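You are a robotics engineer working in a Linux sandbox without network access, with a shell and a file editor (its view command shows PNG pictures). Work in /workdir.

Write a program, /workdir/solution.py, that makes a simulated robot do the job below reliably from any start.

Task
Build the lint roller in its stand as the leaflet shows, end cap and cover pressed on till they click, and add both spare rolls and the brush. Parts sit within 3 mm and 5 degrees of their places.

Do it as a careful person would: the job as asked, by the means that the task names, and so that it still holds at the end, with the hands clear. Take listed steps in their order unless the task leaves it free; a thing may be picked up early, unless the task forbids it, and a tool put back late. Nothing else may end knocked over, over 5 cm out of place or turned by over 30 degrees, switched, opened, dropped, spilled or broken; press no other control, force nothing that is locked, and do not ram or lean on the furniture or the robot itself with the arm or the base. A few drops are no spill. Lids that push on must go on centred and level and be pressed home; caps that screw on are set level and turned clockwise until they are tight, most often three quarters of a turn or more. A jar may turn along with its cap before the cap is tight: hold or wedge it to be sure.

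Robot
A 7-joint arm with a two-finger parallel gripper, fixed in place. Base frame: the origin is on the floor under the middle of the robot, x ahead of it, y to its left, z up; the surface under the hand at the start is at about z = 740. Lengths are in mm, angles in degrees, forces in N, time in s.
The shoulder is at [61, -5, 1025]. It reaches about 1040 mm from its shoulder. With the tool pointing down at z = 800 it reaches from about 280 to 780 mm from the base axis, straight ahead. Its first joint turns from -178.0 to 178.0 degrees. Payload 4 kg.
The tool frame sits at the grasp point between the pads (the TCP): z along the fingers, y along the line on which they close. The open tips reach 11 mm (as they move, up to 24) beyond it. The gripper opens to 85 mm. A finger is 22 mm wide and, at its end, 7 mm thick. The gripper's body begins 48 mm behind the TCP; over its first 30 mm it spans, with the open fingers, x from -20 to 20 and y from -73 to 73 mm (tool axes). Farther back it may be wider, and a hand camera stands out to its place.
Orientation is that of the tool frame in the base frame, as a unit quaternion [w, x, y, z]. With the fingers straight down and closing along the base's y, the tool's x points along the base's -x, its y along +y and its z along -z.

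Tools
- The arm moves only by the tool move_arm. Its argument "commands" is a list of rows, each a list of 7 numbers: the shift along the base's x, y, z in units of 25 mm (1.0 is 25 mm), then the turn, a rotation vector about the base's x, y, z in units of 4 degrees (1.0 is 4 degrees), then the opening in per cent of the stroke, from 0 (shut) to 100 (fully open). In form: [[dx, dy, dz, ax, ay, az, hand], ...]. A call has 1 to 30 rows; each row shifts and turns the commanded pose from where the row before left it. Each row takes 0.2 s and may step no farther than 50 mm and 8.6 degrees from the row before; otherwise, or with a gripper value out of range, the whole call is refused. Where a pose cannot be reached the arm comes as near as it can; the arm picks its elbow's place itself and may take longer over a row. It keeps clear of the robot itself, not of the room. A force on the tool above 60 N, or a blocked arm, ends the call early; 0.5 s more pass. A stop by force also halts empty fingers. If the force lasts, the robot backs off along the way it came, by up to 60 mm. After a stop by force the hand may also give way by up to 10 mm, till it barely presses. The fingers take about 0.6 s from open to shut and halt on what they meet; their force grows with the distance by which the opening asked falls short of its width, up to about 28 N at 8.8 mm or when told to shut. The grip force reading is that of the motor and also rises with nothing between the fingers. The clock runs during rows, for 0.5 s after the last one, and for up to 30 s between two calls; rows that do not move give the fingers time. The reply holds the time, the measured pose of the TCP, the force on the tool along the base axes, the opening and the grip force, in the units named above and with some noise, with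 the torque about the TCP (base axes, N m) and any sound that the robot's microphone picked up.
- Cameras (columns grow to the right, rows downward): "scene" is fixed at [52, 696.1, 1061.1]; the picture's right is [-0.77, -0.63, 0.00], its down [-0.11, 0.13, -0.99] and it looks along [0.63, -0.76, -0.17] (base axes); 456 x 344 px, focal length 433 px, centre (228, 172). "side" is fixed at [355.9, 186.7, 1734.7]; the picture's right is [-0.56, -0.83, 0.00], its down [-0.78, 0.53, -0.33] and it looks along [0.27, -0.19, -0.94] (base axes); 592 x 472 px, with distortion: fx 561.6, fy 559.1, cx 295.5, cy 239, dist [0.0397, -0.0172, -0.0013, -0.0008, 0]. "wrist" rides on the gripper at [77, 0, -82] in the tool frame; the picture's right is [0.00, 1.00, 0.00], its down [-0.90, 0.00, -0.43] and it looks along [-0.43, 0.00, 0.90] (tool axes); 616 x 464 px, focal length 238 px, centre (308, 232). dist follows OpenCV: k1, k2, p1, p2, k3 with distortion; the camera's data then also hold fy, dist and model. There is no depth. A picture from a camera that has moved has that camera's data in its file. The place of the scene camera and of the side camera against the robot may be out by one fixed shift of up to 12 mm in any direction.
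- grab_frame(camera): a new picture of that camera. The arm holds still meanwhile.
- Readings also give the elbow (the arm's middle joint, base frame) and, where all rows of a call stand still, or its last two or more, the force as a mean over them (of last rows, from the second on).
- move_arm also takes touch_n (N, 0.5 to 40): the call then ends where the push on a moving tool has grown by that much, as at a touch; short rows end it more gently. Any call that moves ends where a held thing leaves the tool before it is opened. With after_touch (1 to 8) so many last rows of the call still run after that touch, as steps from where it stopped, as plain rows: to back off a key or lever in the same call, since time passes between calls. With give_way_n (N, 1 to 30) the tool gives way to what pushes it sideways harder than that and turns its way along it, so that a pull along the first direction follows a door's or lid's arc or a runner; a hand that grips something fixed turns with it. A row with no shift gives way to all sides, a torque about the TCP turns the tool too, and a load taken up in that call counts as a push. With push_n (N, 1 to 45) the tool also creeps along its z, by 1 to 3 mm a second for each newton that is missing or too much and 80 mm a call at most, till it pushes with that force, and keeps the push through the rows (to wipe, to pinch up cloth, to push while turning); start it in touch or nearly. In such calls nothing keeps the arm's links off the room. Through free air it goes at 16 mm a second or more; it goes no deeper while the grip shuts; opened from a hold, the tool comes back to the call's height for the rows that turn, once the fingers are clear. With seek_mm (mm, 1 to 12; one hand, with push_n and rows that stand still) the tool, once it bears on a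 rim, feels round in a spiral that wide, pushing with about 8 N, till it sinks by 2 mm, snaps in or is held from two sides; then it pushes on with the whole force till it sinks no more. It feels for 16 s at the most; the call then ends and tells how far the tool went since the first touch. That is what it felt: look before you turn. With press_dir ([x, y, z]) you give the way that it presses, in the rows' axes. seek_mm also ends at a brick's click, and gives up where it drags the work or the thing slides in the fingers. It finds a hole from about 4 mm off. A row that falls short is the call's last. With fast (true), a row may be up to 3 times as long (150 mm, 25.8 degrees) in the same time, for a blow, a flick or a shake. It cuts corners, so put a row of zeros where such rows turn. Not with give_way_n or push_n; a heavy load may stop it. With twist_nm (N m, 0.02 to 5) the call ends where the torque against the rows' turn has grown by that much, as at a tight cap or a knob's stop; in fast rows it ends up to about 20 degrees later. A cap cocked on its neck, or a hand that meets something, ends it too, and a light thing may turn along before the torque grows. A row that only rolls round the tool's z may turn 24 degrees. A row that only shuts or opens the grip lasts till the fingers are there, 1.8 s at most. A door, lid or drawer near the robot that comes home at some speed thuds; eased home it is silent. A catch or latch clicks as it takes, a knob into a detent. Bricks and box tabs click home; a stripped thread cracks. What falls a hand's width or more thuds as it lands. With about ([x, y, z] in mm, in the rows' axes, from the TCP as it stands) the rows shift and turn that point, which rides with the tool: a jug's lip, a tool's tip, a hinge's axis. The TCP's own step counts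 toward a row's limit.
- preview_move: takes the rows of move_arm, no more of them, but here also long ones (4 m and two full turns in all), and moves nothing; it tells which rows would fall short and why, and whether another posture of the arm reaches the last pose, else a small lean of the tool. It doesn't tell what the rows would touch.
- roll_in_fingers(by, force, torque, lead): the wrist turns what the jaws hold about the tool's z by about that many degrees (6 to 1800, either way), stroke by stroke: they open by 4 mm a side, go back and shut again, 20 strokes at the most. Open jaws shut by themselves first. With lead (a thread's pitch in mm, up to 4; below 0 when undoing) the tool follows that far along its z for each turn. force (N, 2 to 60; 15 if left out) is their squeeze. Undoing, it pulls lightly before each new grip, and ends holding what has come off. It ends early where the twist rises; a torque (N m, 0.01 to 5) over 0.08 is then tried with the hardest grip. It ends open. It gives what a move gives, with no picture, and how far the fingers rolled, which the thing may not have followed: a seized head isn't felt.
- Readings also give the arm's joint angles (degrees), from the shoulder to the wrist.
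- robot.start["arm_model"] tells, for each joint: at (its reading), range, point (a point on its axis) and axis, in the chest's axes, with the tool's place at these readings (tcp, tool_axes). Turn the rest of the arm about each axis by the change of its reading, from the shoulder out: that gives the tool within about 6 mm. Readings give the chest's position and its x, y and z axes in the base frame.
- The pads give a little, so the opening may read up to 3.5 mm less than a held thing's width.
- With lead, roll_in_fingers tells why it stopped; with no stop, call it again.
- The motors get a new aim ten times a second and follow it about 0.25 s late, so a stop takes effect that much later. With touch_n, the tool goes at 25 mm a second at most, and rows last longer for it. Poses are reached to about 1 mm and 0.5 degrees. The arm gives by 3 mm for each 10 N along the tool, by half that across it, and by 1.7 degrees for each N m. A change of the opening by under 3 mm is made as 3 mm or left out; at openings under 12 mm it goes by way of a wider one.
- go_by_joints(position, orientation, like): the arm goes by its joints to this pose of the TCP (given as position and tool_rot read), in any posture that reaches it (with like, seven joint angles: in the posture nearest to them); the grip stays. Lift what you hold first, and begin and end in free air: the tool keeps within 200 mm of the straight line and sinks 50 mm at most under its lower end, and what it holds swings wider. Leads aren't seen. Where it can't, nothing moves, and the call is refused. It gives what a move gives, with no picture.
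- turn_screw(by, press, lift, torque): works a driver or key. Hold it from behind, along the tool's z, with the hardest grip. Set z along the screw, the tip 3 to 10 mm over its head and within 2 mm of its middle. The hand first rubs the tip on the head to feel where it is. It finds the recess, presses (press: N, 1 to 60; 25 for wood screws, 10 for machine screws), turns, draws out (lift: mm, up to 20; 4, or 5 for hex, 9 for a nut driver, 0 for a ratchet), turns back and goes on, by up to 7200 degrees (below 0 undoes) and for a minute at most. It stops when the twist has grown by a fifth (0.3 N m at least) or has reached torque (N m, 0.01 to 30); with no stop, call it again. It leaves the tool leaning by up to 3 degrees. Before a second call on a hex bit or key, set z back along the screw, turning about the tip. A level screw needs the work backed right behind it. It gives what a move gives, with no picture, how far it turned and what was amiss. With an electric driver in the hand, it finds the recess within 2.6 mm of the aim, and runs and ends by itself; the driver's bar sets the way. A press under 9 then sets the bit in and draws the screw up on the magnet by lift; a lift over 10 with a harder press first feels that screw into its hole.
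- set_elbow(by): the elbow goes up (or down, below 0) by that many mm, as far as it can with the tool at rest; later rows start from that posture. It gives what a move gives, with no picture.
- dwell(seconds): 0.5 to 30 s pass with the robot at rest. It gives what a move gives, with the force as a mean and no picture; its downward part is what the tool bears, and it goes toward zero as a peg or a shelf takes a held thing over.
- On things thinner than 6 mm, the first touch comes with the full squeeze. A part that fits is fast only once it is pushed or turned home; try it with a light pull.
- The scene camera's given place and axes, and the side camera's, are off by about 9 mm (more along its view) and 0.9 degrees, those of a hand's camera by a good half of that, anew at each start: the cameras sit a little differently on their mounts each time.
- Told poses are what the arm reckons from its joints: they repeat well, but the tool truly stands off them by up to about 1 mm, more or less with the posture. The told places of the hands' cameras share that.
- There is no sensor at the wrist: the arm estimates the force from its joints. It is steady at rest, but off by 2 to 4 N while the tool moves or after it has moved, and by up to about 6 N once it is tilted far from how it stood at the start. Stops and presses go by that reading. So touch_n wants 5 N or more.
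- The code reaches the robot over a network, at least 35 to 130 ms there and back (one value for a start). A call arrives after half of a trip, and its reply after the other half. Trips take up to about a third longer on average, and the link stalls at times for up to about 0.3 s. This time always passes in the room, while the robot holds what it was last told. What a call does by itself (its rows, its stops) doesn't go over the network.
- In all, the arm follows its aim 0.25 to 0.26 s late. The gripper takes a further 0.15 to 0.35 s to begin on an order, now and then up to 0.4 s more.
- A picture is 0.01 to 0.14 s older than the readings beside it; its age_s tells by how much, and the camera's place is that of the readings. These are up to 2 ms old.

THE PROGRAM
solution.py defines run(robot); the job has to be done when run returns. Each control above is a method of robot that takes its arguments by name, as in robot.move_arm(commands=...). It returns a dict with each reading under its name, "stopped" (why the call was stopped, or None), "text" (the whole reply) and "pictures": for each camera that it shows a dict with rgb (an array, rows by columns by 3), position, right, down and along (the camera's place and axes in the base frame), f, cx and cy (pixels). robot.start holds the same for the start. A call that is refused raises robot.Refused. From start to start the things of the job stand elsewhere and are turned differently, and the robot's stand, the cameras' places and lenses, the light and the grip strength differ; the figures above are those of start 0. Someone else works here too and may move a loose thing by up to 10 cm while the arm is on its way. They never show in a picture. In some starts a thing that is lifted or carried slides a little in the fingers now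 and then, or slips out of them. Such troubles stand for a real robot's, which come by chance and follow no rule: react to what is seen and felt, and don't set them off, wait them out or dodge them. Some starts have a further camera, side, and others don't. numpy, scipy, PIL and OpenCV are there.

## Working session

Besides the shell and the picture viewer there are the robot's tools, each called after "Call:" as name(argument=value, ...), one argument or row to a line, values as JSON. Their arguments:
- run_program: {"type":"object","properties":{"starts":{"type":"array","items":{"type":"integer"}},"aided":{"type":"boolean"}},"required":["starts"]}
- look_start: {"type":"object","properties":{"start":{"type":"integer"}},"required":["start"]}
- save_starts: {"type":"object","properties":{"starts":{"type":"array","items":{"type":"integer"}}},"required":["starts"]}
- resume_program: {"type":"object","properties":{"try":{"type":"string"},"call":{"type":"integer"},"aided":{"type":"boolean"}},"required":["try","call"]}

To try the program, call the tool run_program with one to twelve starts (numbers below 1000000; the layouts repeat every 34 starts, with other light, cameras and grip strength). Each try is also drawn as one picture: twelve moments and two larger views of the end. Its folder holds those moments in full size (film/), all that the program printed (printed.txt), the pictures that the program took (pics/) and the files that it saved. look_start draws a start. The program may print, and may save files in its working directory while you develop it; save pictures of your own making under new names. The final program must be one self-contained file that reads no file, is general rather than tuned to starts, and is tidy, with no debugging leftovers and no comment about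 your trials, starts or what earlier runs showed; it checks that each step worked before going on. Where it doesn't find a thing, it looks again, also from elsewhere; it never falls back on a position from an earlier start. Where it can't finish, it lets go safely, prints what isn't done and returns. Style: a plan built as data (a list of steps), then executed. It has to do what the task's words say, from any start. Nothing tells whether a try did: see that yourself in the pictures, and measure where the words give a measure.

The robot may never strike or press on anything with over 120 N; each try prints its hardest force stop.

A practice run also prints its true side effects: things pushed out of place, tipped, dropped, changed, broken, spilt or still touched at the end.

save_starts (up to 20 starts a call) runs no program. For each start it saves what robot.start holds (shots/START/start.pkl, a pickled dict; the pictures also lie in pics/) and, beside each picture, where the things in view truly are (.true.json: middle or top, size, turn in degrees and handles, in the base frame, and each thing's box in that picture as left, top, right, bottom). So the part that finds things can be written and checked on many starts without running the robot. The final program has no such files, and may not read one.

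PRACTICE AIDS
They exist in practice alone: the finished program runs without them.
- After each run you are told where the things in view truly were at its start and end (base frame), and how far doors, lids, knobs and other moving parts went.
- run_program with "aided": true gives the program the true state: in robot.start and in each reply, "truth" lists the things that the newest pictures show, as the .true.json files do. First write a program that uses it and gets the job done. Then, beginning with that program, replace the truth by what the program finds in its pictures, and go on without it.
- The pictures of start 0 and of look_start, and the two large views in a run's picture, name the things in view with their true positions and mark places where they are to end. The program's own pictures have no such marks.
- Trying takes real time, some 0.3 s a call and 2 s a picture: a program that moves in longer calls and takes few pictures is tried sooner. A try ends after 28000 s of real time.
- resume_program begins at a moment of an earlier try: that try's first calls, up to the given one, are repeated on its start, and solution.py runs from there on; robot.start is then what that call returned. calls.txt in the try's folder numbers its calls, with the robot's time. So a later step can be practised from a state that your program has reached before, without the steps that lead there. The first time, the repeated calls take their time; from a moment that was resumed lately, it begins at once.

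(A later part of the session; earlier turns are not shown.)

Call:
run_program(
  starts=[100,101,102,103,104,105,106,107,108,109,110,111],
)

```text
start 100: the program ran to its end; ended at 368 s after 274 calls; force stops 0; side effects: none; picture: runs/028_start100/film.png
truly, at the start (base frame, mm): roller stand middle [776.0, -52.0, 767.0], turned 106.0 degrees; roller handle middle [847.0, 340.0, 825.0], turned -75.0 degrees; spool middle [660.0, -1.0, 781.0], turned 12.0 degrees; sticky roll middle [602.0, -271.0, 780.0], turned 2.0 degrees; sticky roll middle [649.0, -69.0, 780.0], turned 9.0 degrees; sticky roll middle [694.0, -241.0, 780.0], turned -102.0 degrees; clothes brush middle [661.0, -155.0, 795.0], turned -149.0 degrees; end cap middle [612.0, 171.0, 748.0], turned 88.0 degrees; roller cover middle [613.0, 280.0, 767.0], turned 71.0 degrees; sock peg middle [627.0, 453.0, 779.0], turned -90.0 degrees; sock peg middle [627.0, 505.0, 779.0], turned -90.0 degrees
truly, at the end (base frame, mm): roller stand middle [776.0, -52.0, 767.0], turned 105.0 degrees; roller handle middle [801.0, -144.0, 839.0], turned -87.0 degrees; spool middle [802.0, -144.0, 873.0], turned -66.0 degrees; sticky roll middle [801.0, -143.0, 872.0], turned 20.0 degrees; sticky roll middle [782.0, -73.0, 794.0], turned 40.0 degrees; sticky roll middle [765.0, -11.0, 794.0], turned -131.0 degrees; clothes brush middle [749.0, 48.0, 809.0], turned -75.0 degrees; end cap middle [801.0, -144.0, 923.0], turned 16.0 degrees; roller cover middle [801.0, -144.0, 885.0], turned 165.0 degrees; handle block middle [790.0, 200.0, 755.0], turned -90.0 degrees; leaflet middle [982.0, -83.0, 873.0], turned -89.0 degrees; airer post middle [800.0, 445.0, 847.0], turned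 -90.0 degrees
The lint roller is built.

start 101: the program ran to its end; ended at 365 s after 271 calls; force stops 0; side effects: none; picture: runs/028_start101/film.png
truly, at the start (base frame, mm): roller stand middle [696.0, -104.0, 767.0], turned -91.0 degrees; roller handle middle [585.0, 175.0, 825.0], turned -146.0 degrees; spool middle [793.0, 245.0, 781.0], turned -19.0 degrees; sticky roll middle [515.0, 80.0, 780.0], turned -33.0 degrees; sticky roll middle [558.0, -75.0, 780.0], turned -96.0 degrees; sticky roll middle [782.0, 48.0, 780.0], turned 10.0 degrees; clothes brush middle [604.0, -2.0, 795.0], turned -60.0 degrees; end cap middle [584.0, -159.0, 748.0], turned 111.0 degrees; roller cover middle [582.0, 301.0, 767.0], turned -85.0 degrees
truly, at the end (base frame, mm): roller stand middle [696.0, -104.0, 767.0], turned -91.0 degrees; roller handle middle [698.0, -9.0, 839.0], turned -163.0 degrees; spool middle [698.0, -9.0, 873.0], turned -36.0 degrees; sticky roll middle [698.0, -9.0, 872.0], turned -53.0 degrees; sticky roll middle [696.0, -82.0, 794.0], turned -126.0 degrees; sticky roll middle [695.0, -147.0, 794.0], turned -81.0 degrees; clothes brush middle [694.0, -208.0, 809.0], turned -92.0 degrees; end cap middle [698.0, -9.0, 923.0], turned 158.0 degrees; roller cover middle [698.0, -9.0, 885.0], turned 179.0 degrees; leaflet middle [925.0, -121.0, 873.0], turned -90.0 degrees; handle block middle [740.0, 150.0, 755.0], turned -90.0 degrees
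The lint roller is built.

start 102: the program ran to its end; ended at 651 s after 492 calls; force stops 0; side effects: lr roll2 on the floor; picture: runs/028_start102/film.png
truly, at the start (base frame, mm): roller stand middle [687.0, -50.0, 767.0], turned -80.0 degrees; roller handle middle [661.0, 377.0, 825.0], turned -159.0 degrees; spool middle [567.0, 105.0, 781.0], turned 145.0 degrees; sticky roll middle [571.0, -231.0, 780.0], turned -100.0 degrees; sticky roll middle [591.0, -309.0, 780.0], turned 3.0 degrees; sticky roll middle [576.0, 14.0, 780.0], turned -81.0 degrees; clothes brush middle [566.0, -166.0, 795.0], turned 100.0 degrees; end cap middle [794.0, 70.0, 748.0], turned -30.0 degrees; roller cover middle [642.0, 215.0, 767.0], turned 102.0 degrees
truly, at the end (base frame, mm): roller stand middle [687.0, -50.0, 767.0], turned -80.0 degrees; roller handle middle [672.0, 43.0, 839.0], turned 179.0 degrees; spool middle [672.0, 43.0, 873.0], turned 113.0 degrees; sticky roll middle [684.0, -28.0, 794.0], turned -125.0 degrees; sticky roll middle [672.0, 43.0, 872.0], turned 57.0 degrees; sticky roll middle [278.0, -16.0, 23.0], turned 26.0 degrees; clothes brush middle [566.0, -166.0, 795.0], turned 100.0 degrees; end cap middle [672.0, 43.0, 923.0], turned -2.0 degrees; roller cover middle [672.0, 43.0, 885.0], turned -89.0 degrees
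end cap pressed onto the shaft: the part slipped out of the fingers
cover pressed over the roll: the part slipped out of the fingers
spare roll onto the second peg: the part slipped out of the fingers
spare roll onto the second peg: no roll is to be seen
spare roll onto the second peg: no roll is to be seen
spare roll onto the second peg: no roll is to be seen
spare roll onto the second peg: no roll is to be seen
spare roll onto the second peg: no roll is to be seen
spare roll onto the second peg: no roll is to be seen
Not done: spare roll onto the second peg; brush head down into the slot

start 103: the program ran to its end; ended at 479 s after 338 calls; force stops 0; side effects: none; picture: runs/028_start103/film.png
truly, at the start (base frame, mm): roller stand middle [586.0, -28.0, 767.0], turned -87.0 degrees; roller handle middle [693.0, 89.0, 825.0], turned -161.0 degrees; spool middle [548.0, 171.0, 781.0], turned -19.0 degrees; sticky roll middle [537.0, -308.0, 780.0], turned -126.0 degrees; sticky roll middle [687.0, -56.0, 780.0], turned 11.0 degrees; sticky roll middle [727.0, -203.0, 780.0], turned 162.0 degrees; clothes brush middle [619.0, -283.0, 795.0], turned -165.0 degrees; end cap middle [747.0, 285.0, 748.0], turned 10.0 degrees; roller cover middle [576.0, 330.0, 767.0], turned 29.0 degrees
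truly, at the end (base frame, mm): roller stand middle [586.0, -28.0, 767.0], turned -87.0 degrees; roller handle middle [581.0, 67.0, 839.0], turned -171.0 degrees; spool middle [581.0, 67.0, 873.0], turned -42.0 degrees; sticky roll middle [585.0, -6.0, 794.0], turned -102.0 degrees; sticky roll middle [581.0, 67.0, 872.0], turned 14.0 degrees; sticky roll middle [589.0, -70.0, 794.0], turned 106.0 degrees; clothes brush middle [592.0, -131.0, 809.0], turned -88.0 degrees; end cap middle [581.0, 67.0, 923.0], turned -8.0 degrees; roller cover middle [581.0, 67.0, 885.0], turned -138.0 degrees; leaflet middle [881.0, -9.0, 873.0], turned -92.0 degrees; handle block middle [690.0, 200.0, 755.0], turned -90.0 degrees
end cap pressed onto the shaft: the cap is not where it was
spare roll onto the first peg: the part slipped out of the fingers
The lint roller is built.

start 104: the program ran to its end; ended at 371 s after 267 calls; force stops 0; side effects: none; picture: runs/028_start104/film.png
truly, at the start (base frame, mm): roller stand middle [645.0, -13.0, 767.0], turned -88.0 degrees; roller handle middle [545.0, 102.0, 825.0], turned 9.0 degrees; spool middle [549.0, 180.0, 781.0], turned -173.0 degrees; sticky roll middle [542.0, 5.0, 780.0], turned -29.0 degrees; sticky roll middle [532.0, -96.0, 780.0], turned 54.0 degrees; sticky roll middle [664.0, -231.0, 780.0], turned 58.0 degrees; clothes brush middle [501.0, -203.0, 795.0], turned -71.0 degrees; end cap middle [741.0, 60.0, 748.0], turned 26.0 degrees; roller cover middle [751.0, 313.0, 767.0], turned -138.0 degrees
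truly, at the end (base frame, mm): roller stand middle [645.0, -13.0, 767.0], turned -88.0 degrees; roller handle middle [641.0, 82.0, 839.0], turned -5.0 degrees; spool middle [641.0, 82.0, 873.0], turned 170.0 degrees; sticky roll middle [647.0, -56.0, 794.0], turned -117.0 degrees; sticky roll middle [644.0, 9.0, 794.0], turned 25.0 degrees; sticky roll middle [642.0, 81.0, 872.0], turned 105.0 degrees; clothes brush middle [649.0, -117.0, 809.0], turned -88.0 degrees; end cap middle [641.0, 82.0, 923.0], turned 12.0 degrees; roller cover middle [641.0, 82.0, 885.0], turned 106.0 degrees; leaflet middle [886.0, -3.0, 873.0], turned -90.0 degrees; handle block middle [690.0, 200.0, 755.0], turned -90.0 degrees
The lint roller is built.

start 105: the program ran to its end; ended at 434 s after 311 calls; force stops 0; side effects: none; picture: runs/028_start105/film.png
truly, at the start (base frame, mm): roller stand middle [708.0, -211.0, 767.0], turned -99.0 degrees; roller handle middle [651.0, 92.0, 825.0], turned 57.0 degrees; spool middle [565.0, 31.0, 781.0], turned 109.0 degrees; sticky roll middle [530.0, -126.0, 780.0], turned -169.0 degrees; sticky roll middle [636.0, -398.0, 780.0], turned -7.0 degrees; sticky roll middle [600.0, -150.0, 780.0], turned 169.0 degrees; clothes brush middle [601.0, -238.0, 795.0], turned -53.0 degrees; end cap middle [626.0, -12.0, 748.0], turned 81.0 degrees; roller cover middle [738.0, 201.0, 767.0], turned 162.0 degrees; sock peg middle [577.0, 303.0, 779.0], turned -90.0 degrees; sock peg middle [577.0, 355.0, 779.0], turned -90.0 degrees; sock peg middle [633.0, 303.0, 779.0], turned -90.0 degrees; sock peg middle [577.0, 407.0, 779.0], turned -90.0 degrees; sock peg middle [633.0, 355.0, 779.0], turned -90.0 degrees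; peg block middle [605.0, 355.0, 758.0], turned -90.0 degrees; sock peg middle [633.0, 407.0, 779.0], turned -90.0 degrees
truly, at the end (base frame, mm): roller stand middle [708.0, -211.0, 767.0], turned -99.0 degrees; roller handle middle [723.0, -117.0, 839.0], turned 33.0 degrees; spool middle [723.0, -117.0, 873.0], turned 105.0 degrees; sticky roll middle [723.0, -117.0, 872.0], turned -164.0 degrees; sticky roll middle [712.0, -189.0, 794.0], turned 57.0 degrees; sticky roll middle [701.0, -254.0, 794.0], turned 114.0 degrees; clothes brush middle [691.0, -314.0, 809.0], turned -99.0 degrees; end cap middle [723.0, -117.0, 923.0], turned 72.0 degrees; roller cover middle [723.0, -117.0, 885.0], turned 155.0 degrees; leaflet middle [909.0, -87.0, 873.0], turned -88.0 degrees; handle block middle [740.0, 50.0, 755.0], turned -90.0 degrees
roll onto the spool: the roll is not where it was
The lint roller is built.

start 106: the program ran to its end; ended at 352 s after 271 calls; force stops 0; side effects: none; picture: runs/028_start106/film.png
truly, at the start (base frame, mm): roller stand middle [650.0, -60.0, 767.0], turned -90.0 degrees; roller handle middle [533.0, -126.0, 825.0], turned -155.0 degrees; spool middle [600.0, 134.0, 781.0], turned -105.0 degrees; sticky roll middle [553.0, -342.0, 780.0], turned 9.0 degrees; sticky roll middle [746.0, -150.0, 780.0], turned 101.0 degrees; sticky roll middle [752.0, -84.0, 780.0], turned 87.0 degrees; clothes brush middle [677.0, -264.0, 795.0], turned -104.0 degrees; end cap middle [569.0, -260.0, 748.0], turned -118.0 degrees; roller cover middle [555.0, 208.0, 767.0], turned 0.0 degrees
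truly, at the end (base frame, mm): roller stand middle [650.0, -60.0, 767.0], turned -90.0 degrees; roller handle middle [650.0, 35.0, 839.0], turned -146.0 degrees; spool middle [650.0, 35.0, 873.0], turned -120.0 degrees; sticky roll middle [650.0, 35.0, 872.0], turned 38.0 degrees; sticky roll middle [650.0, -103.0, 794.0], turned 86.0 degrees; sticky roll middle [650.0, -38.0, 794.0], turned 117.0 degrees; clothes brush middle [650.0, -164.0, 809.0], turned -90.0 degrees; end cap middle [650.0, 35.0, 923.0], turned -75.0 degrees; roller cover middle [650.0, 35.0, 885.0], turned 150.0 degrees; leaflet middle [898.0, -51.0, 873.0], turned -90.0 degrees; handle block middle [690.0, 150.0, 755.0], turned -90.0 degrees
The lint roller is built.

start 107: the program ran to its end; ended at 410 s after 299 calls; force stops 0; side effects: none; picture: runs/028_start107/film.png
truly, at the start (base frame, mm): roller stand middle [758.0, -36.0, 767.0], turned -91.0 degrees; roller handle middle [856.0, 306.0, 825.0], turned 102.0 degrees; spool middle [667.0, 348.0, 781.0], turned -180.0 degrees; sticky roll middle [848.0, -48.0, 780.0], turned 8.0 degrees; sticky roll middle [632.0, -125.0, 780.0], turned -74.0 degrees; sticky roll middle [813.0, -254.0, 780.0], turned 52.0 degrees; clothes brush middle [585.0, -38.0, 795.0], turned -57.0 degrees; end cap middle [704.0, 212.0, 748.0], turned -2.0 degrees; roller cover middle [626.0, 129.0, 767.0], turned 158.0 degrees; sock peg middle [627.0, 453.0, 779.0], turned -90.0 degrees; sock peg middle [627.0, 505.0, 779.0], turned -90.0 degrees; sock peg middle [627.0, 557.0, 779.0], turned -90.0 degrees; sock peg middle [683.0, 453.0, 779.0], turned -90.0 degrees; peg block middle [655.0, 505.0, 758.0], turned -90.0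 degrees; sock peg middle [683.0, 505.0, 779.0], turned -90.0 degrees
truly, at the end (base frame, mm): roller stand middle [758.0, -36.0, 767.0], turned -91.0 degrees; roller handle middle [760.0, 58.0, 839.0], turned 53.0 degrees; spool middle [760.0, 58.0, 873.0], turned 148.0 degrees; sticky roll middle [758.0, -14.0, 794.0], turned 52.0 degrees; sticky roll middle [757.0, -79.0, 794.0], turned 3.0 degrees; sticky roll middle [760.0, 58.0, 872.0], turned 75.0 degrees; clothes brush middle [755.0, -141.0, 809.0], turned -91.0 degrees; end cap middle [760.0, 58.0, 923.0], turned -19.0 degrees; roller cover middle [760.0, 58.0, 885.0], turned 176.0 degrees; leaflet middle [992.0, -113.0, 873.0], turned -91.0 degrees; handle block middle [790.0, 200.0, 755.0], turned -90.0 degrees
roll onto the spool: the part slipped out of the fingers
The lint roller is built.

start 108: the program ran to its end; ended at 431 s after 309 calls; force stops 0; side effects: none; picture: runs/028_start108/film.png
truly, at the start (base frame, mm): roller stand middle [629.0, -50.0, 767.0], turned 172.0 degrees; roller handle middle [589.0, 74.0, 825.0], turned -150.0 degrees; spool middle [553.0, 266.0, 781.0], turned 134.0 degrees; sticky roll middle [605.0, -251.0, 780.0], turned -122.0 degrees; sticky roll middle [739.0, -181.0, 780.0], turned -176.0 degrees; sticky roll middle [524.0, -285.0, 780.0], turned 129.0 degrees; clothes brush middle [558.0, -178.0, 795.0], turned 58.0 degrees; end cap middle [699.0, 61.0, 748.0], turned 101.0 degrees; roller cover middle [654.0, 341.0, 767.0], turned 49.0 degrees
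truly, at the end (base frame, mm): roller stand middle [629.0, -50.0, 767.0], turned 172.0 degrees; roller handle middle [723.0, -63.0, 839.0], turned -171.0 degrees; spool middle [723.0, -63.0, 873.0], turned 98.0 degrees; sticky roll middle [585.0, -45.0, 794.0], turned -85.0 degrees; sticky roll middle [724.0, -63.0, 872.0], turned -172.0 degrees; sticky roll middle [650.0, -53.0, 794.0], turned 93.0 degrees; clothes brush middle [526.0, -37.0, 809.0], turned -8.0 degrees; end cap middle [723.0, -63.0, 923.0], turned 93.0 degrees; roller cover middle [723.0, -63.0, 885.0], turned 158.0 degrees; handle block middle [690.0, 200.0, 755.0], turned -90.0 degrees; leaflet middle [892.0, -12.0, 873.0], turned -90.0 degrees
The lint roller is built.

start 109: the program ran to its end; ended at 411 s after 297 calls; force stops 0; side effects: none; picture: runs/028_start109/film.png
truly, at the start (base frame, mm): roller stand middle [650.0, 40.0, 767.0], turned -90.0 degrees; roller handle middle [513.0, 38.0, 825.0], turned -20.0 degrees; spool middle [607.0, 273.0, 781.0], turned -60.0 degrees; sticky roll middle [546.0, -49.0, 780.0], turned 37.0 degrees; sticky roll middle [850.0, -159.0, 780.0], turned 100.0 degrees; sticky roll middle [731.0, -148.0, 780.0], turned -153.0 degrees; clothes brush middle [604.0, -258.0, 795.0], turned -65.0 degrees; end cap middle [551.0, 120.0, 748.0], turned -52.0 degrees; roller cover middle [674.0, 358.0, 767.0], turned -10.0 degrees; handle block middle [690.0, 250.0, 755.0], turned -90.0 degrees
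truly, at the end (base frame, mm): roller stand middle [650.0, 40.0, 767.0], turned -90.0 degrees; roller handle middle [650.0, 135.0, 839.0], turned -14.0 degrees; spool middle [650.0, 135.0, 873.0], turned -56.0 degrees; sticky roll middle [650.0, 62.0, 794.0], turned 7.0 degrees; sticky roll middle [650.0, -3.0, 794.0], turned 163.0 degrees; sticky roll middle [650.0, 134.0, 872.0], turned -143.0 degrees; clothes brush middle [650.0, -63.0, 809.0], turned -91.0 degrees; end cap middle [650.0, 135.0, 923.0], turned -105.0 degrees; roller cover middle [650.0, 135.0, 885.0], turned -150.0 degrees; leaflet middle [893.0, 107.0, 873.0], turned -90.0 degrees; handle block middle [690.0, 250.0, 755.0], turned -90.0 degrees
roll onto the spool: the roll is not where it was
The lint roller is built.

start 110: the program ran to its end; ended at 337 s after 255 calls; force stops 0; side effects: none; picture: runs/028_start110/film.png
truly, at the start (base frame, mm): roller stand middle [460.0, 370.0, 767.0], turned -43.0 degrees; roller handle middle [234.0, 587.0, 825.0], turned 94.0 degrees; spool middle [279.0, 337.0, 781.0], turned -29.0 degrees; sticky roll middle [409.0, 276.0, 780.0], turned 22.0 degrees; sticky roll middle [694.0, 235.0, 780.0], turned -159.0 degrees; sticky roll middle [621.0, 202.0, 780.0], turned 52.0 degrees; clothes brush middle [577.0, 401.0, 795.0], turned 4.0 degrees; end cap middle [471.0, 510.0, 748.0], turned -84.0 degrees; roller cover middle [377.0, 714.0, 767.0], turned -76.0 degrees
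truly, at the end (base frame, mm): roller stand middle [460.0, 370.0, 767.0], turned -43.0 degrees; roller handle middle [391.0, 436.0, 839.0], turned 65.0 degrees; spool middle [390.0, 436.0, 873.0], turned -34.0 degrees; sticky roll middle [444.0, 385.0, 794.0], turned -22.0 degrees; sticky roll middle [391.0, 435.0, 872.0], turned -126.0 degrees; sticky roll middle [492.0, 341.0, 794.0], turned -5.0 degrees; clothes brush middle [536.0, 299.0, 809.0], turned -42.0 degrees; end cap middle [391.0, 436.0, 923.0], turned -112.0 degrees; roller cover middle [391.0, 436.0, 885.0], turned 152.0 degrees; leaflet middle [640.0, 545.0, 873.0], turned -45.0 degrees; handle block middle [346.0, 559.0, 755.0], turned -45.0 degrees
The lint roller is built.

start 111: the program ran to its end; ended at 393 s after 297 calls; force stops 0; side effects: none; picture: runs/028_start111/film.png
truly, at the start (base frame, mm): roller stand middle [650.0, 40.0, 767.0], turned -90.0 degrees; roller handle middle [714.0, 359.0, 825.0], turned 11.0 degrees; spool middle [547.0, 79.0, 781.0], turned -20.0 degrees; sticky roll middle [557.0, 0.0, 780.0], turned 50.0 degrees; sticky roll middle [568.0, -168.0, 780.0], turned -80.0 degrees; sticky roll middle [681.0, -253.0, 780.0], turned -92.0 degrees; clothes brush middle [544.0, -84.0, 795.0], turned 56.0 degrees; end cap middle [752.0, 133.0, 748.0], turned 93.0 degrees; roller cover middle [595.0, 330.0, 767.0], turned 90.0 degrees; handle block middle [690.0, 250.0, 755.0], turned -90.0 degrees
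truly, at the end (base frame, mm): roller stand middle [650.0, 40.0, 767.0], turned -90.0 degrees; roller handle middle [650.0, 135.0, 839.0], turned -5.0 degrees; spool middle [650.0, 135.0, 873.0], turned 11.0 degrees; sticky roll middle [650.0, -3.0, 794.0], turned 48.0 degrees; sticky roll middle [650.0, 63.0, 794.0], turned -125.0 degrees; sticky roll middle [650.0, 135.0, 872.0], turned -46.0 degrees; clothes brush middle [651.0, -64.0, 809.0], turned 89.0 degrees; end cap middle [650.0, 135.0, 923.0], turned 78.0 degrees; roller cover middle [650.0, 135.0, 885.0], turned -91.0 degrees; leaflet middle [892.0, 41.0, 873.0], turned -91.0 degrees; handle block middle [690.0, 250.0, 755.0], turned -90.0 degrees
spare roll onto the first peg: the roll is not where it was
The lint roller is built.
```

```bash
cd /workdir; ls; wc -l solution.py; ls runs | tail -15; ls runs/028_start102 runs/028_start102/film; cat runs/028_start102/printed.txt
```

```text
dev
m_scene0.png
m_scene1.png
m_scene2.png
m_side0.png
m_side1.png
m_side2.png
m_wrist0.png
m_wrist1.png
m_wrist2.png
pics
runs
shots
solution.py
src
start0
summ.py
summ.txt
summ2.py
v.png
v1.png
1563 solution.py
027_start82
027_start83
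027_start84
028_start100
028_start101
028_start102
028_start103
028_start104
028_start105
028_start106
028_start107
028_start108
028_start109
028_start110
028_start111
runs/028_start102:
calls.txt
film
film.png
pics
printed.txt
solution.py

runs/028_start102/film:
00_0s.png
01_24s.png
02_68s.png
03_96s.png
04_127s.png
05_163s.png
06_221s.png
07_273s.png
08_340s.png
09_425s.png
10_528s.png
11_651s.png
end cap pressed onto the shaft: the part slipped out of the fingers
cover pressed over the roll: the part slipped out of the fingers
spare roll onto the second peg: the part slipped out of the fingers
spare roll onto the second peg: no roll is to be seen
spare roll onto the second peg: no roll is to be seen
spare roll onto the second peg: no roll is to be seen
spare roll onto the second peg: no roll is to be seen
spare roll onto the second peg: no roll is to be seen
spare roll onto the second peg: no roll is to be seen
Not done: spare roll onto the second peg; brush head down into the slot
```

View /workdir/runs/028_start111/film.png

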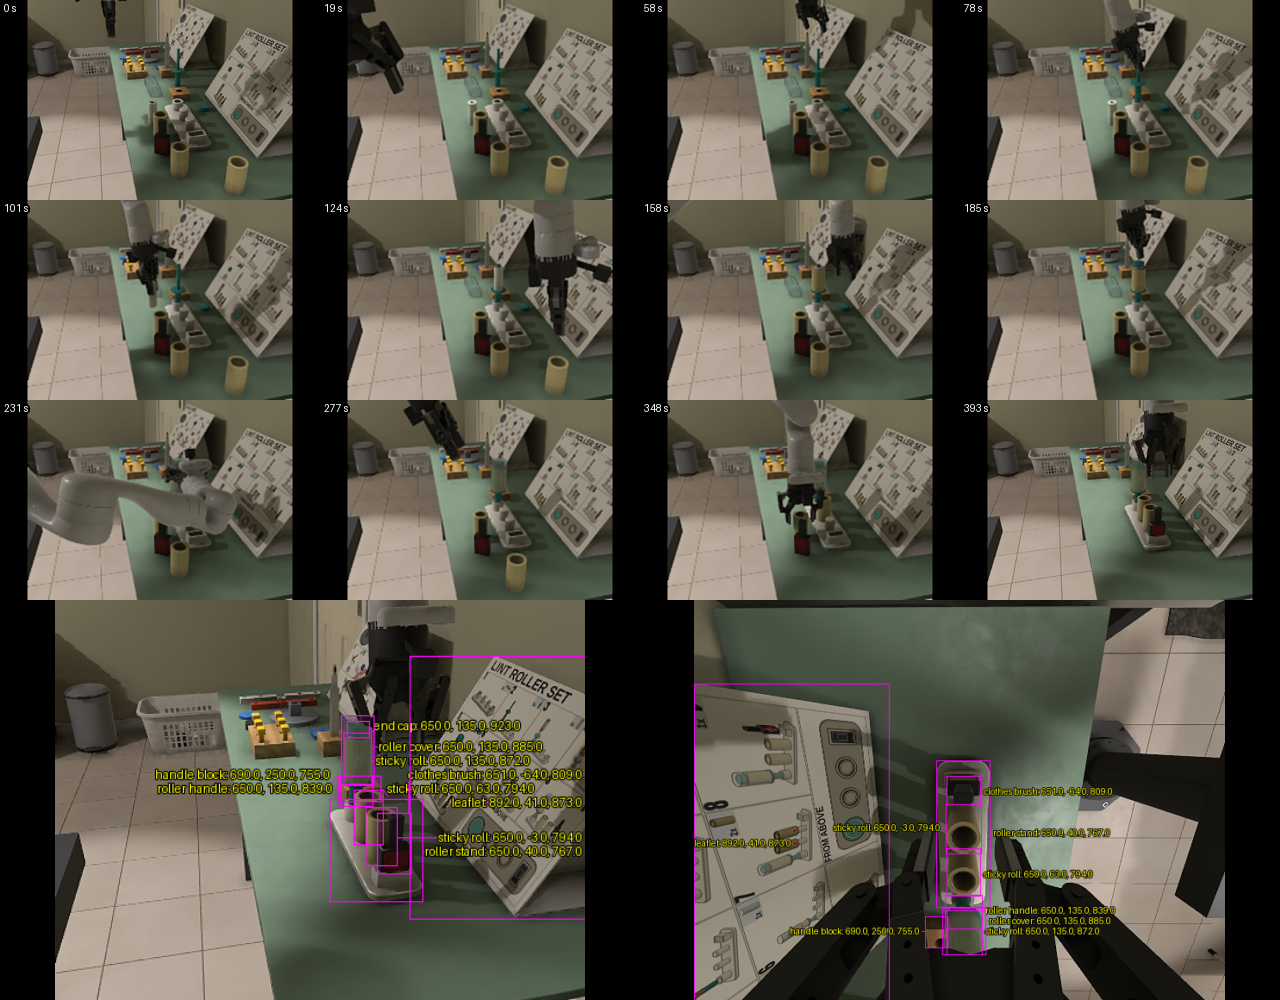

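View /workdir/runs/028_start102/film.png

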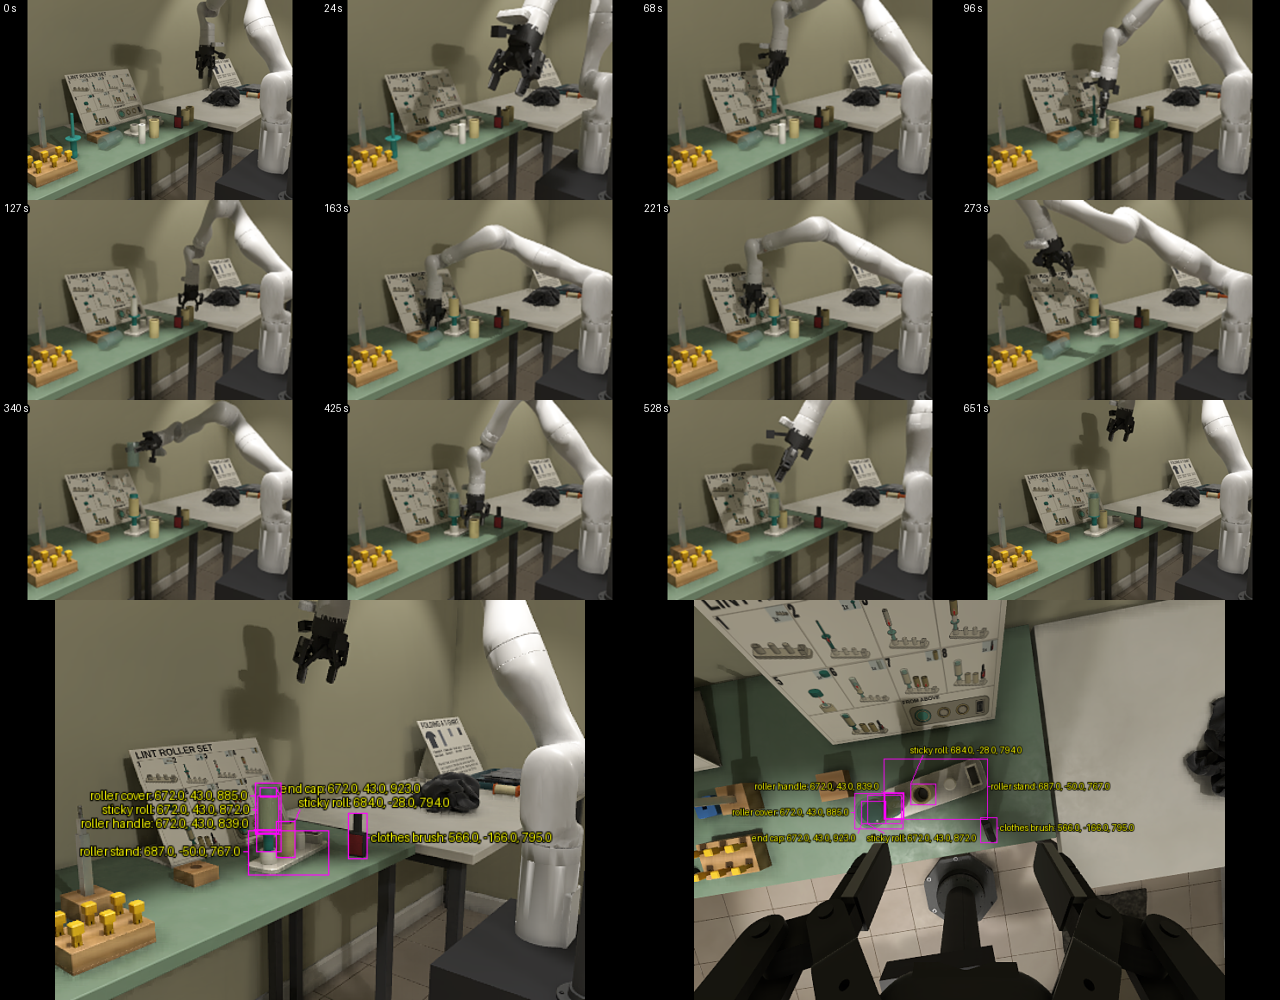

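```bash
cd /workdir; cmp solution.py runs/028_start111/solution.py && echo same_as_028; sed -n 1,420p solution.py
```

```text
same_as_028
"""Builds the lint roller in its stand and adds the spare rolls and the brush.

PLAN lists the steps of the leaflet. The hand camera looks over the bench, and the shapes of the kit are fitted to
its pictures. Each part is then taken, measured in the fingers, slid into its seat by touch and checked there; cap and
cover are pressed until they are heard to click. When a check fails, the robot looks again and starts the step over.

Lengths are in mm, angles in degrees and forces in N. Poses are 4 x 4 matrices, in the base frame unless noted.
"""
import copy
import itertools
from collections import namedtuple
from contextlib import suppress
from dataclasses import dataclass

import cv2
import numpy as np
from scipy import ndimage
from scipy.spatial.transform import Rotation

TABLE = 740.0
UP = np.array([0.0, 0.0, 1.0])
DOWNWARD = np.diag([1.0, -1.0, -1.0, 1.0])
inv = np.linalg.inv


class Trouble(Exception):
    """A step went wrong in a way that a fresh look and another attempt may mend."""


class Refusal(Trouble):
    """The robot would not carry out a call."""


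# ---------------------------------------------------------------- the plan
# The steps of the leaflet. seat: where the part's lower end comes to rest, in the axes of what it goes on.
# entry: how far above that it first meets the post or the hole. click: it has to be pressed home.

Step = namedtuple('Step', 'text kind on seat entry click')
PLAN = [
    Step('handle into the socket', 'handle', 'stand', (-95, 0, 14), 31, False),
    Step('spool onto the shaft', 'spool', 'handle', (0, 0, 78), 92, False),
    Step('roll onto the spool', 'roll', 'handle', (0, 0, 78), 92, False),
    Step('end cap pressed onto the shaft', 'cap', 'handle', (0, 0, 161), 9, True),
    Step('cover pressed over the roll', 'cover', 'handle', (0, 0, 78), 99, True),
    Step('spare roll onto the first peg', 'roll', 'stand', (-22, 0, 14), 40, False),
    Step('spare roll onto the second peg', 'roll', 'stand', (43, 0, 14), 40, False),
    Step('brush head down into the slot', 'brush', 'stand', (104.3, 0, 14), 24, False),
]


# ---------------------------------------------------------------- poses

def pose(p=(0, 0, 0), R=np.eye(3)):
    T = np.eye(4)
    T[:3, :3], T[:3, 3] = R, p
    return T


def shift(x=0.0, y=0.0, z=0.0):
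    return pose((x, y, z))


def turn(axis, degrees):
    return pose(R=Rotation.from_euler(axis, degrees, degrees=True).as_matrix())


def twist(v):
    return pose(v[:3], Rotation.from_rotvec(v[3:], degrees=True).as_matrix())


def apply(T, points):
    return np.asarray(points, float) @ T[:3, :3].T + T[:3, 3]


def moved(T, by):
    """The pose (or poses) T, shifted along the base axes."""
    T = np.array(T)
    T[..., :3, 3] += by
    return T


def rotation_between(A, B):
    """Rotation vector, in degrees and base axes, that turns pose A into pose B."""
    return Rotation.from_matrix(B[:3, :3] @ A[:3, :3].T).as_rotvec(degrees=True)


def unit(v):
    return v / (np.linalg.norm(v, axis=-1, keepdims=True) + 1e-12)


def ramp(x, low, high):
    return np.clip((x - low) / (high - low), 0, 1)


def lean_of(T):
    """Angle between a pose's z axis and the vertical."""
    return np.degrees(np.arccos(np.clip(T[2, 2], -1, 1)))


# ---------------------------------------------------------------- shapes
# A shape is a list of prisms: rounded rectangles about (x, 0), drawn up from z0 to z1.

Prism = namedtuple('Prism', 'x half z0 z1 bore')


def tube(radius, z0, z1, bore=None, x=0.0):
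    return Prism(x, (radius,) * 3, z0, z1, bore and (bore,) * 3)


def block(half, z0, z1, bore=None, x=0.0):
    return Prism(x, half, z0, z1, bore)


def flat_distance(x, y, half):
    hx, hy, corner = half
    a, b = np.abs(x) - hx + corner, np.abs(y) - hy + corner
    return np.hypot(np.maximum(a, 0), np.maximum(b, 0)) + np.minimum(np.maximum(a, b), 0) - corner


def distance_to(shape, points):
    """Signed distance from points to the shape, with its bores taken as filled."""
    best = np.inf
    for s in shape:
        a = flat_distance(points[..., 0] - s.x, points[..., 1], s.half)
        b = np.maximum(s.z0 - points[..., 2], points[..., 2] - s.z1)
        best = np.minimum(best, np.hypot(np.maximum(a, 0), np.maximum(b, 0)) + np.minimum(np.maximum(a, b), 0))
    return best


def outline(half, spacing=3.0):
    """Points round a rounded rectangle, and the outward normals there."""
    hx, hy, corner = half
    count = 4 * int(corner * np.pi / 2 / spacing + 1.5) if corner > 1 else 0
    angle = (np.arange(count) + 0.5) * 2 * np.pi / max(count, 1)
    normals = [np.c_[np.cos(angle), np.sin(angle)]]
    points = [np.sign(normals[0]) * [hx - corner, hy - corner] + corner * normals[0]]
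    for axis, (along, across) in enumerate([(hx - corner, hy), (hy - corner, hx)]):
        count = min(int(2 * along / spacing), 30)
        for side in (1, -1):
            edge = np.c_[(2 * np.arange(count) + 1 - count) / max(count, 1) * along, np.full(count, side * across)]
            points.append(np.roll(edge, axis, 1))
            normals.append(np.roll(np.tile([0.0, side], (count, 1)), axis, 1))
    return np.vstack(points), np.vstack(normals)


def contour(shape, eye):
    """Points and tangents on all the rims of a shape and on its flanks as seen from eye."""
    points, tangents = [], []
    for s in shape:
        for half in filter(None, (s.half, s.bore)):
            P, N = outline(half)
            for z in (s.z0, s.z1):
                points.append(np.c_[P + [s.x, 0], np.full(len(P), z)])
                tangents.append(np.c_[-N[:, 1], N[:, 0], np.zeros(len(P))])
        hx, hy, corner = s.half
        e = eye[:2] - [s.x, 0]
        if flat_distance(*e, s.half) < 1:
            continue
        centres = np.array([[1, 1], [1, -1], [-1, 1], [-1, -1]]) * [hx - corner, hy - corner]
        bearing = np.arctan2(*(e - centres).T[::-1])
        spread = np.arccos(corner / np.linalg.norm(e - centres, axis=1))
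        count = int((s.z1 - s.z0) / 3) + 1
        z = s.z0 + (s.z1 - s.z0) * (np.arange(count) + 0.5) / count
        for side in (1, -1):
            touch = centres + corner * np.c_[np.cos(bearing + side * spread), np.sin(bearing + side * spread)]
            ray = touch - e
            flank = touch[np.argmin(side * np.arctan2(e[1] * ray[:, 0] - e[0] * ray[:, 1], -ray @ e))]
            points.append(np.c_[np.tile(flank + [s.x, 0], (count, 1)), z])
            tangents.append(np.tile(UP, (count, 1)))
    return np.vstack(points), np.vstack(tangents)


def blocked(shape, points, eye):
    """Which of the lines of sight from eye to the points pass through the shape."""
    ray = eye - points
    rise = np.where(np.abs(ray[:, 2]) < 1e-6, 1e-6, ray[:, 2])
    run = np.maximum((ray[:, :2] ** 2).sum(1), 1e-6)
    hit = np.zeros(len(points), bool)
    for s in shape:
        low, high = (s.z0 + 0.15 - points[:, 2]) / rise, (s.z1 - 0.15 - points[:, 2]) / rise
        nearest = (([s.x, 0] - points[:, :2]) * ray[:, :2]).sum(1) / run
        span = np.hypot(*s.half[:2]) / np.sqrt(run)
        t0 = np.maximum(np.maximum(np.minimum(low, high), nearest - span), 0)
        t1 = np.minimum(np.minimum(np.maximum(low, high), nearest + span), 1)
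        k = np.flatnonzero(t1 > t0)
        t = t0[k, None] + (t1 - t0)[k, None] * np.linspace(0, 1, 12)
        x, y = points[k, :1] + t * ray[k, :1] - s.x, points[k, 1:2] + t * ray[k, 1:2]
        inside = flat_distance(x, y, s.half) < -0.15
        if s.bore:
            inside &= flat_distance(x, y, s.bore) > 0.15
        hit[k] |= inside.any(1)
    return hit


def skin(shape, spacing, offset=0.0):
    """Points spread over the side walls of a shape, or so far outside them."""
    points = []
    for s in shape:
        rim = outline(np.maximum(np.add(s.half, offset), 0.1), spacing)[0] + [s.x, 0]
        rise = max(offset, (s.z0 - s.z1) / 2)
        for z in np.linspace(s.z0 - rise, s.z1 + rise, int((s.z1 - s.z0) / spacing) + 2):
            points.append(np.c_[rim, np.full(len(rim), z)])
    return np.vstack(points)


# ---------------------------------------------------------------- the kit
# Every part has its origin in the middle of its lower end, and z up, as it stands when built in.

ROLL_WIDTH = 45.8
SHAPES = {
    'leaflet': [block((210, 1, 0.5), 0, 303)],
    'stand': [block((135, 42, 20.5), 0, 12), tube(20, 12, 44.5, 12.2, x=-95), tube(15, 12, 51, x=-22),
              tube(15, 12, 51, x=43), block((14.7, 27.7, 0.5), 12, 37.5, (10.5, 22.5, 0.3), x=104.3)],
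    'handle': [tube(11.2, 0.3, 73.3), tube(27.8, 73.3, 77.7), tube(5.9, 77.7, 169)],
    'roll': [tube(ROLL_WIDTH / 2, 0.3, 79.3, 15.5)],
    'spool': [tube(15, 0.3, 81.3, 6.2)],
    'brush': [block((10, 22, 3), 0, 59.3), block((7.2, 10.8, 4), 59.3, 108.5)],
    'cap': [tube(18.8, 0.3, 15.4)],
    'cover': [tube(27.3, 0, 105.6)],
}
COLOURS = dict(leaflet='pale', stand='pale', handle='teal', roll='cream', spool='pale', brush='dark', cap='teal',
               cover='clear')
ROUND = {'handle', 'roll', 'spool', 'cap', 'cover'}
# The ways in which each thing can rest on the bench, as turns from upright.
RESTS = {
    'leaflet': [('x', 29)], 'stand': [('y', 0)], 'handle': [('y', 0), ('y', 77), ('y', 103.5)],
    'roll': [('y', 0), ('y', 90)], 'spool': [('y', 0), ('y', 90)], 'brush': [('y', 0), ('y', 90), ('x', 90)],
    'cap': [('y', 0), ('y', 90)], 'cover': [('y', 90), ('y', 0)],
}


@dataclass(eq=False)
class Thing:
    kind: str
    T: np.ndarray

    @property
    def shape(self):
        return SHAPES[self.kind]

    @property
    def length(self):
        return max(s.z1 for s in self.shape)

    @property
    def middle(self):
        return apply(self.T, UP * self.length / 2)

    @property
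    def radius(self):
        return np.hypot(self.length / 2, max(abs(s.x) + np.hypot(*s.half[:2]) for s in self.shape))

    def skin(self, spacing, offset=0.0):
        return apply(self.T, skin(self.shape, spacing, offset))

    def distance(self, points):
        return distance_to(self.shape, apply(inv(self.T), points))

    def overlaps(self, other):
        return min(other.distance(self.skin(12, -4)).min(), self.distance(other.skin(12, -4)).min()) < 0


def at_rest(kind, rest, yaw=0.0, spot=(0, 0, 0)):
    """A thing that rests on a surface, with its middle over the spot."""
    thing = Thing(kind, turn('z', yaw) @ turn(*rest))
    thing.T = moved(thing.T, spot - np.r_[thing.middle[:2], thing.skin(6)[:, 2].min() - thing.shape[0].z0])
    return thing


# ---------------------------------------------------------------- the hand

STROKE = 85.0


def finger_tip(opening):
    """How far the finger tips reach beyond the TCP."""
    return np.sqrt(57.5 ** 2 - (opening / 2 - 5.7) ** 2) - 33.0


def finger_balls(opening):
    """Balls (x, y, z, radius in tool axes) round the pads and round the links behind them."""
    tip, inner = finger_tip(opening), opening / 2
    knuckle = np.array([inner + 7.5, tip - 44.5])
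    heel = knuckle + [18, -6.5]
    crank = np.array([55.2, -63.5]) + np.array([6.9, -23.8]) * opening / STROKE
    pads = [(x, inner + 3.8, tip - 3.8 - 7.5 * k, 3.8) for x in (-7.3, 0, 7.3) for k in range(5)]
    links = [(x, inner + 9.5, tip - z, 5) for x in (-3, 3) for z in (12, 20, 28)]
    for t in np.linspace(0, 1, 6):
        links += [(x, *(knuckle + t * ([13.2, -77.5] - knuckle)), 6.5) for x in (-13, 0, 13)]
        links += [(x, *(heel + t * (crank - heel)), 7.5) for x in (-7, 7)]
    links += [(x, *(knuckle + heel) / 2, 7) for x in (-7, 7)]
    return [np.vstack([balls, np.array(balls) * [1, -1, 1, 1]]) for balls in (pads, links)]


PALM_BALLS = np.array([(x, y, -64, 14) for x in (-6, 6) for y in (-14, 0, 14)]
                      + [(0, y, -88, 22) for y in (-28, 0, 28)], float)
WRIST_BALLS = np.array([(0, 0, -z, 40) for z in (120, 145, 170, 195)] + [(0, 0, -z, 48) for z in (225, 255, 285, 315)]
                       + [(-40, y, z, 15) for y in (-6, 6) for z in (-95, -118)]
                       + [(82, 0, -100, 26), (55, 0, -115, 15)] + [(58, y, -150, 28) for y in (-22, 0, 22)], float)


def hand_balls(opening):
    return np.vstack([*finger_balls(opening), PALM_BALLS, WRIST_BALLS])


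# ---------------------------------------------------------------- pictures

class Lens:
    """The hand camera's mount: where it is said to sit on the tool, and how far off that is."""

    def __init__(self):
        self.pairs, self.calibrated = [], False
        self.mount, self.bias, self.error = np.eye(4), np.zeros(3), np.eye(4)

    def note(self, tool, picture):
        """Learns the told mount, and the fixed shift of told camera places against the arm's readings."""
        if self.calibrated:
            return
        self.pairs.append((tool, told_pose(picture)))
        A = np.vstack([np.c_[T[:3, :3], np.eye(3)] for T, _ in self.pairs] + [np.c_[np.zeros((3, 3)), 0.1 * np.eye(3)]])
        b = np.concatenate([C[:3, 3] - T[:3, 3] for T, C in self.pairs] + [np.zeros(3)])
        x = np.linalg.lstsq(A, b, rcond=None)[0]
        turned = Rotation.from_matrix([T[:3, :3].T @ C[:3, :3] for T, C in self.pairs]).mean()
        self.mount, self.bias = pose(x[:3], turned.as_matrix()), x[3:]


def told_pose(picture):
    axes = np.stack([picture['right'], picture['down'], picture['along']], 1)
    return pose(picture['position'], Rotation.from_matrix(axes).as_matrix())


class View:
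    """One picture of the hand camera."""

    GRADES = 4000

    def __init__(self, picture, lens, opening):
        self.lens, self.opening, self.told = lens, opening, told_pose(picture)
        self.focal = np.array([picture['f'], picture.get('fy', picture['f'])])
        self.centre = np.array([picture['cx'], picture['cy']]) - 0.5
        self.rgb = np.asarray(picture['rgb'])
        if 'dist' in picture:
            K = np.array([[self.focal[0], 0, self.centre[0]], [0, self.focal[1], self.centre[1]], [0, 0, 1]])
            self.rgb = cv2.undistort(self.rgb, K, np.asarray(picture['dist'], float))
        logs = np.log(self.rgb.astype(np.float32) + 15)
        grey = logs.mean(2, keepdims=True)
        self.contrast = np.int16(self.GRADES * cv2.GaussianBlur(grey + 1.5 * (logs - grey), (0, 0), 0.6))
        self.colours = None
        self.mask_hand()

    @property
    def tones(self):
        """For each pixel, on a log scale: red against green, blue against green, and green."""
        red, green, blue = cv2.split(np.log(cv2.GaussianBlur(self.rgb.astype(np.float32), (0, 0), 1.0) + 6))
        return np.dstack([red - green, blue - green, green])

    @property
    def T(self):
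        return moved(self.told, -self.lens.bias) @ self.lens.error

    @property
    def tool(self):
        return moved(self.told, -self.lens.bias) @ inv(self.lens.mount)

    @property
    def eye(self):
        return self.T[:3, 3]

    def project(self, points):
        local = apply(inv(self.T), points)
        return local[..., :2] / np.maximum(local[..., 2:], 1) * self.focal + self.centre

    def mask_hand(self):
        """Marks the pixels that show the room, not the hand."""
        self.room = np.zeros(self.rgb.shape[:2], np.uint8)
        self.room[4:-4, 4:-4] = 1
        pads, links = finger_balls(self.opening)
        cube = np.array([(x, y, z) for x in (-1, 1) for y in (-1, 1) for z in (-1, 1)])
        body = np.vstack([links, PALM_BALLS, WRIST_BALLS[:1]])
        groups = [pads[pads[:, 1] * side > 0] for side in (1, -1)] + [ball[None] for ball in body]
        for balls in groups:
            corners = (balls[:, None, :3] + cube * (balls[:, None, 3:] + 1)).reshape(-1, 3)
            pixels = np.clip(self.project(apply(self.tool, corners)), -3000, 3000)
            cv2.fillConvexPoly(self.room, cv2.convexHull(pixels.astype(np.int32)), 0)

    def silhouettes(self, things, offset):
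        """Marks the pixels that the things cover, with a margin of offset mm."""
        image = np.zeros_like(self.room)
        for thing in things:
            for prism in thing.shape:
                pixels = self.project(apply(thing.T, skin([prism], 10, offset)))
                cv2.fillConvexPoly(image, cv2.convexHull(np.clip(pixels, -3e4, 3e4).round().astype(np.int32)), 1)
        return image

    @staticmethod
    def sample(image, pixels):
        """Values of an image at pixels (any array of them); zero outside the picture."""
        if not len(pixels):
            return np.zeros(pixels.shape[:-1] + image.shape[2:])
        grid = np.reshape(pixels, (len(pixels), -1, 2)).astype(np.float32)
        values = cv2.remap(image, grid, None, cv2.INTER_LINEAR)
        return values.reshape(pixels.shape[:-1] + image.shape[2:])

    def colour(self, name):
        """How surely each pixel of the room has a colour, from 0 to 1."""
        return self.colours[name] * self.room / np.float32(255)

    def shows(self, points):
        return self.sample(self.room, self.project(points)) > 0

    def edge_strength(self, pixels, normals, reach):
        """Contrast across each contour point, every half pixel out to reach on both sides."""
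        steps = np.arange(-reach - 1, reach + 1.01, 0.5)
        across = pixels[:, None] + steps[:, None] * normals[:, None]
        along = (normals[:, ::-1] * [1, -1])[:, None]
        profile = sum(self.sample(self.contrast, across + k * along) / (3 * self.GRADES) for k in (-1, 0, 1))
        return steps[1:-1], np.linalg.norm(profile[:, 2:] - profile[:, :-2], axis=2)

    def nearest_edges(self, pixels, normals, reach):
        """Offset along the normal and strength of the likeliest edge near each contour point."""
```

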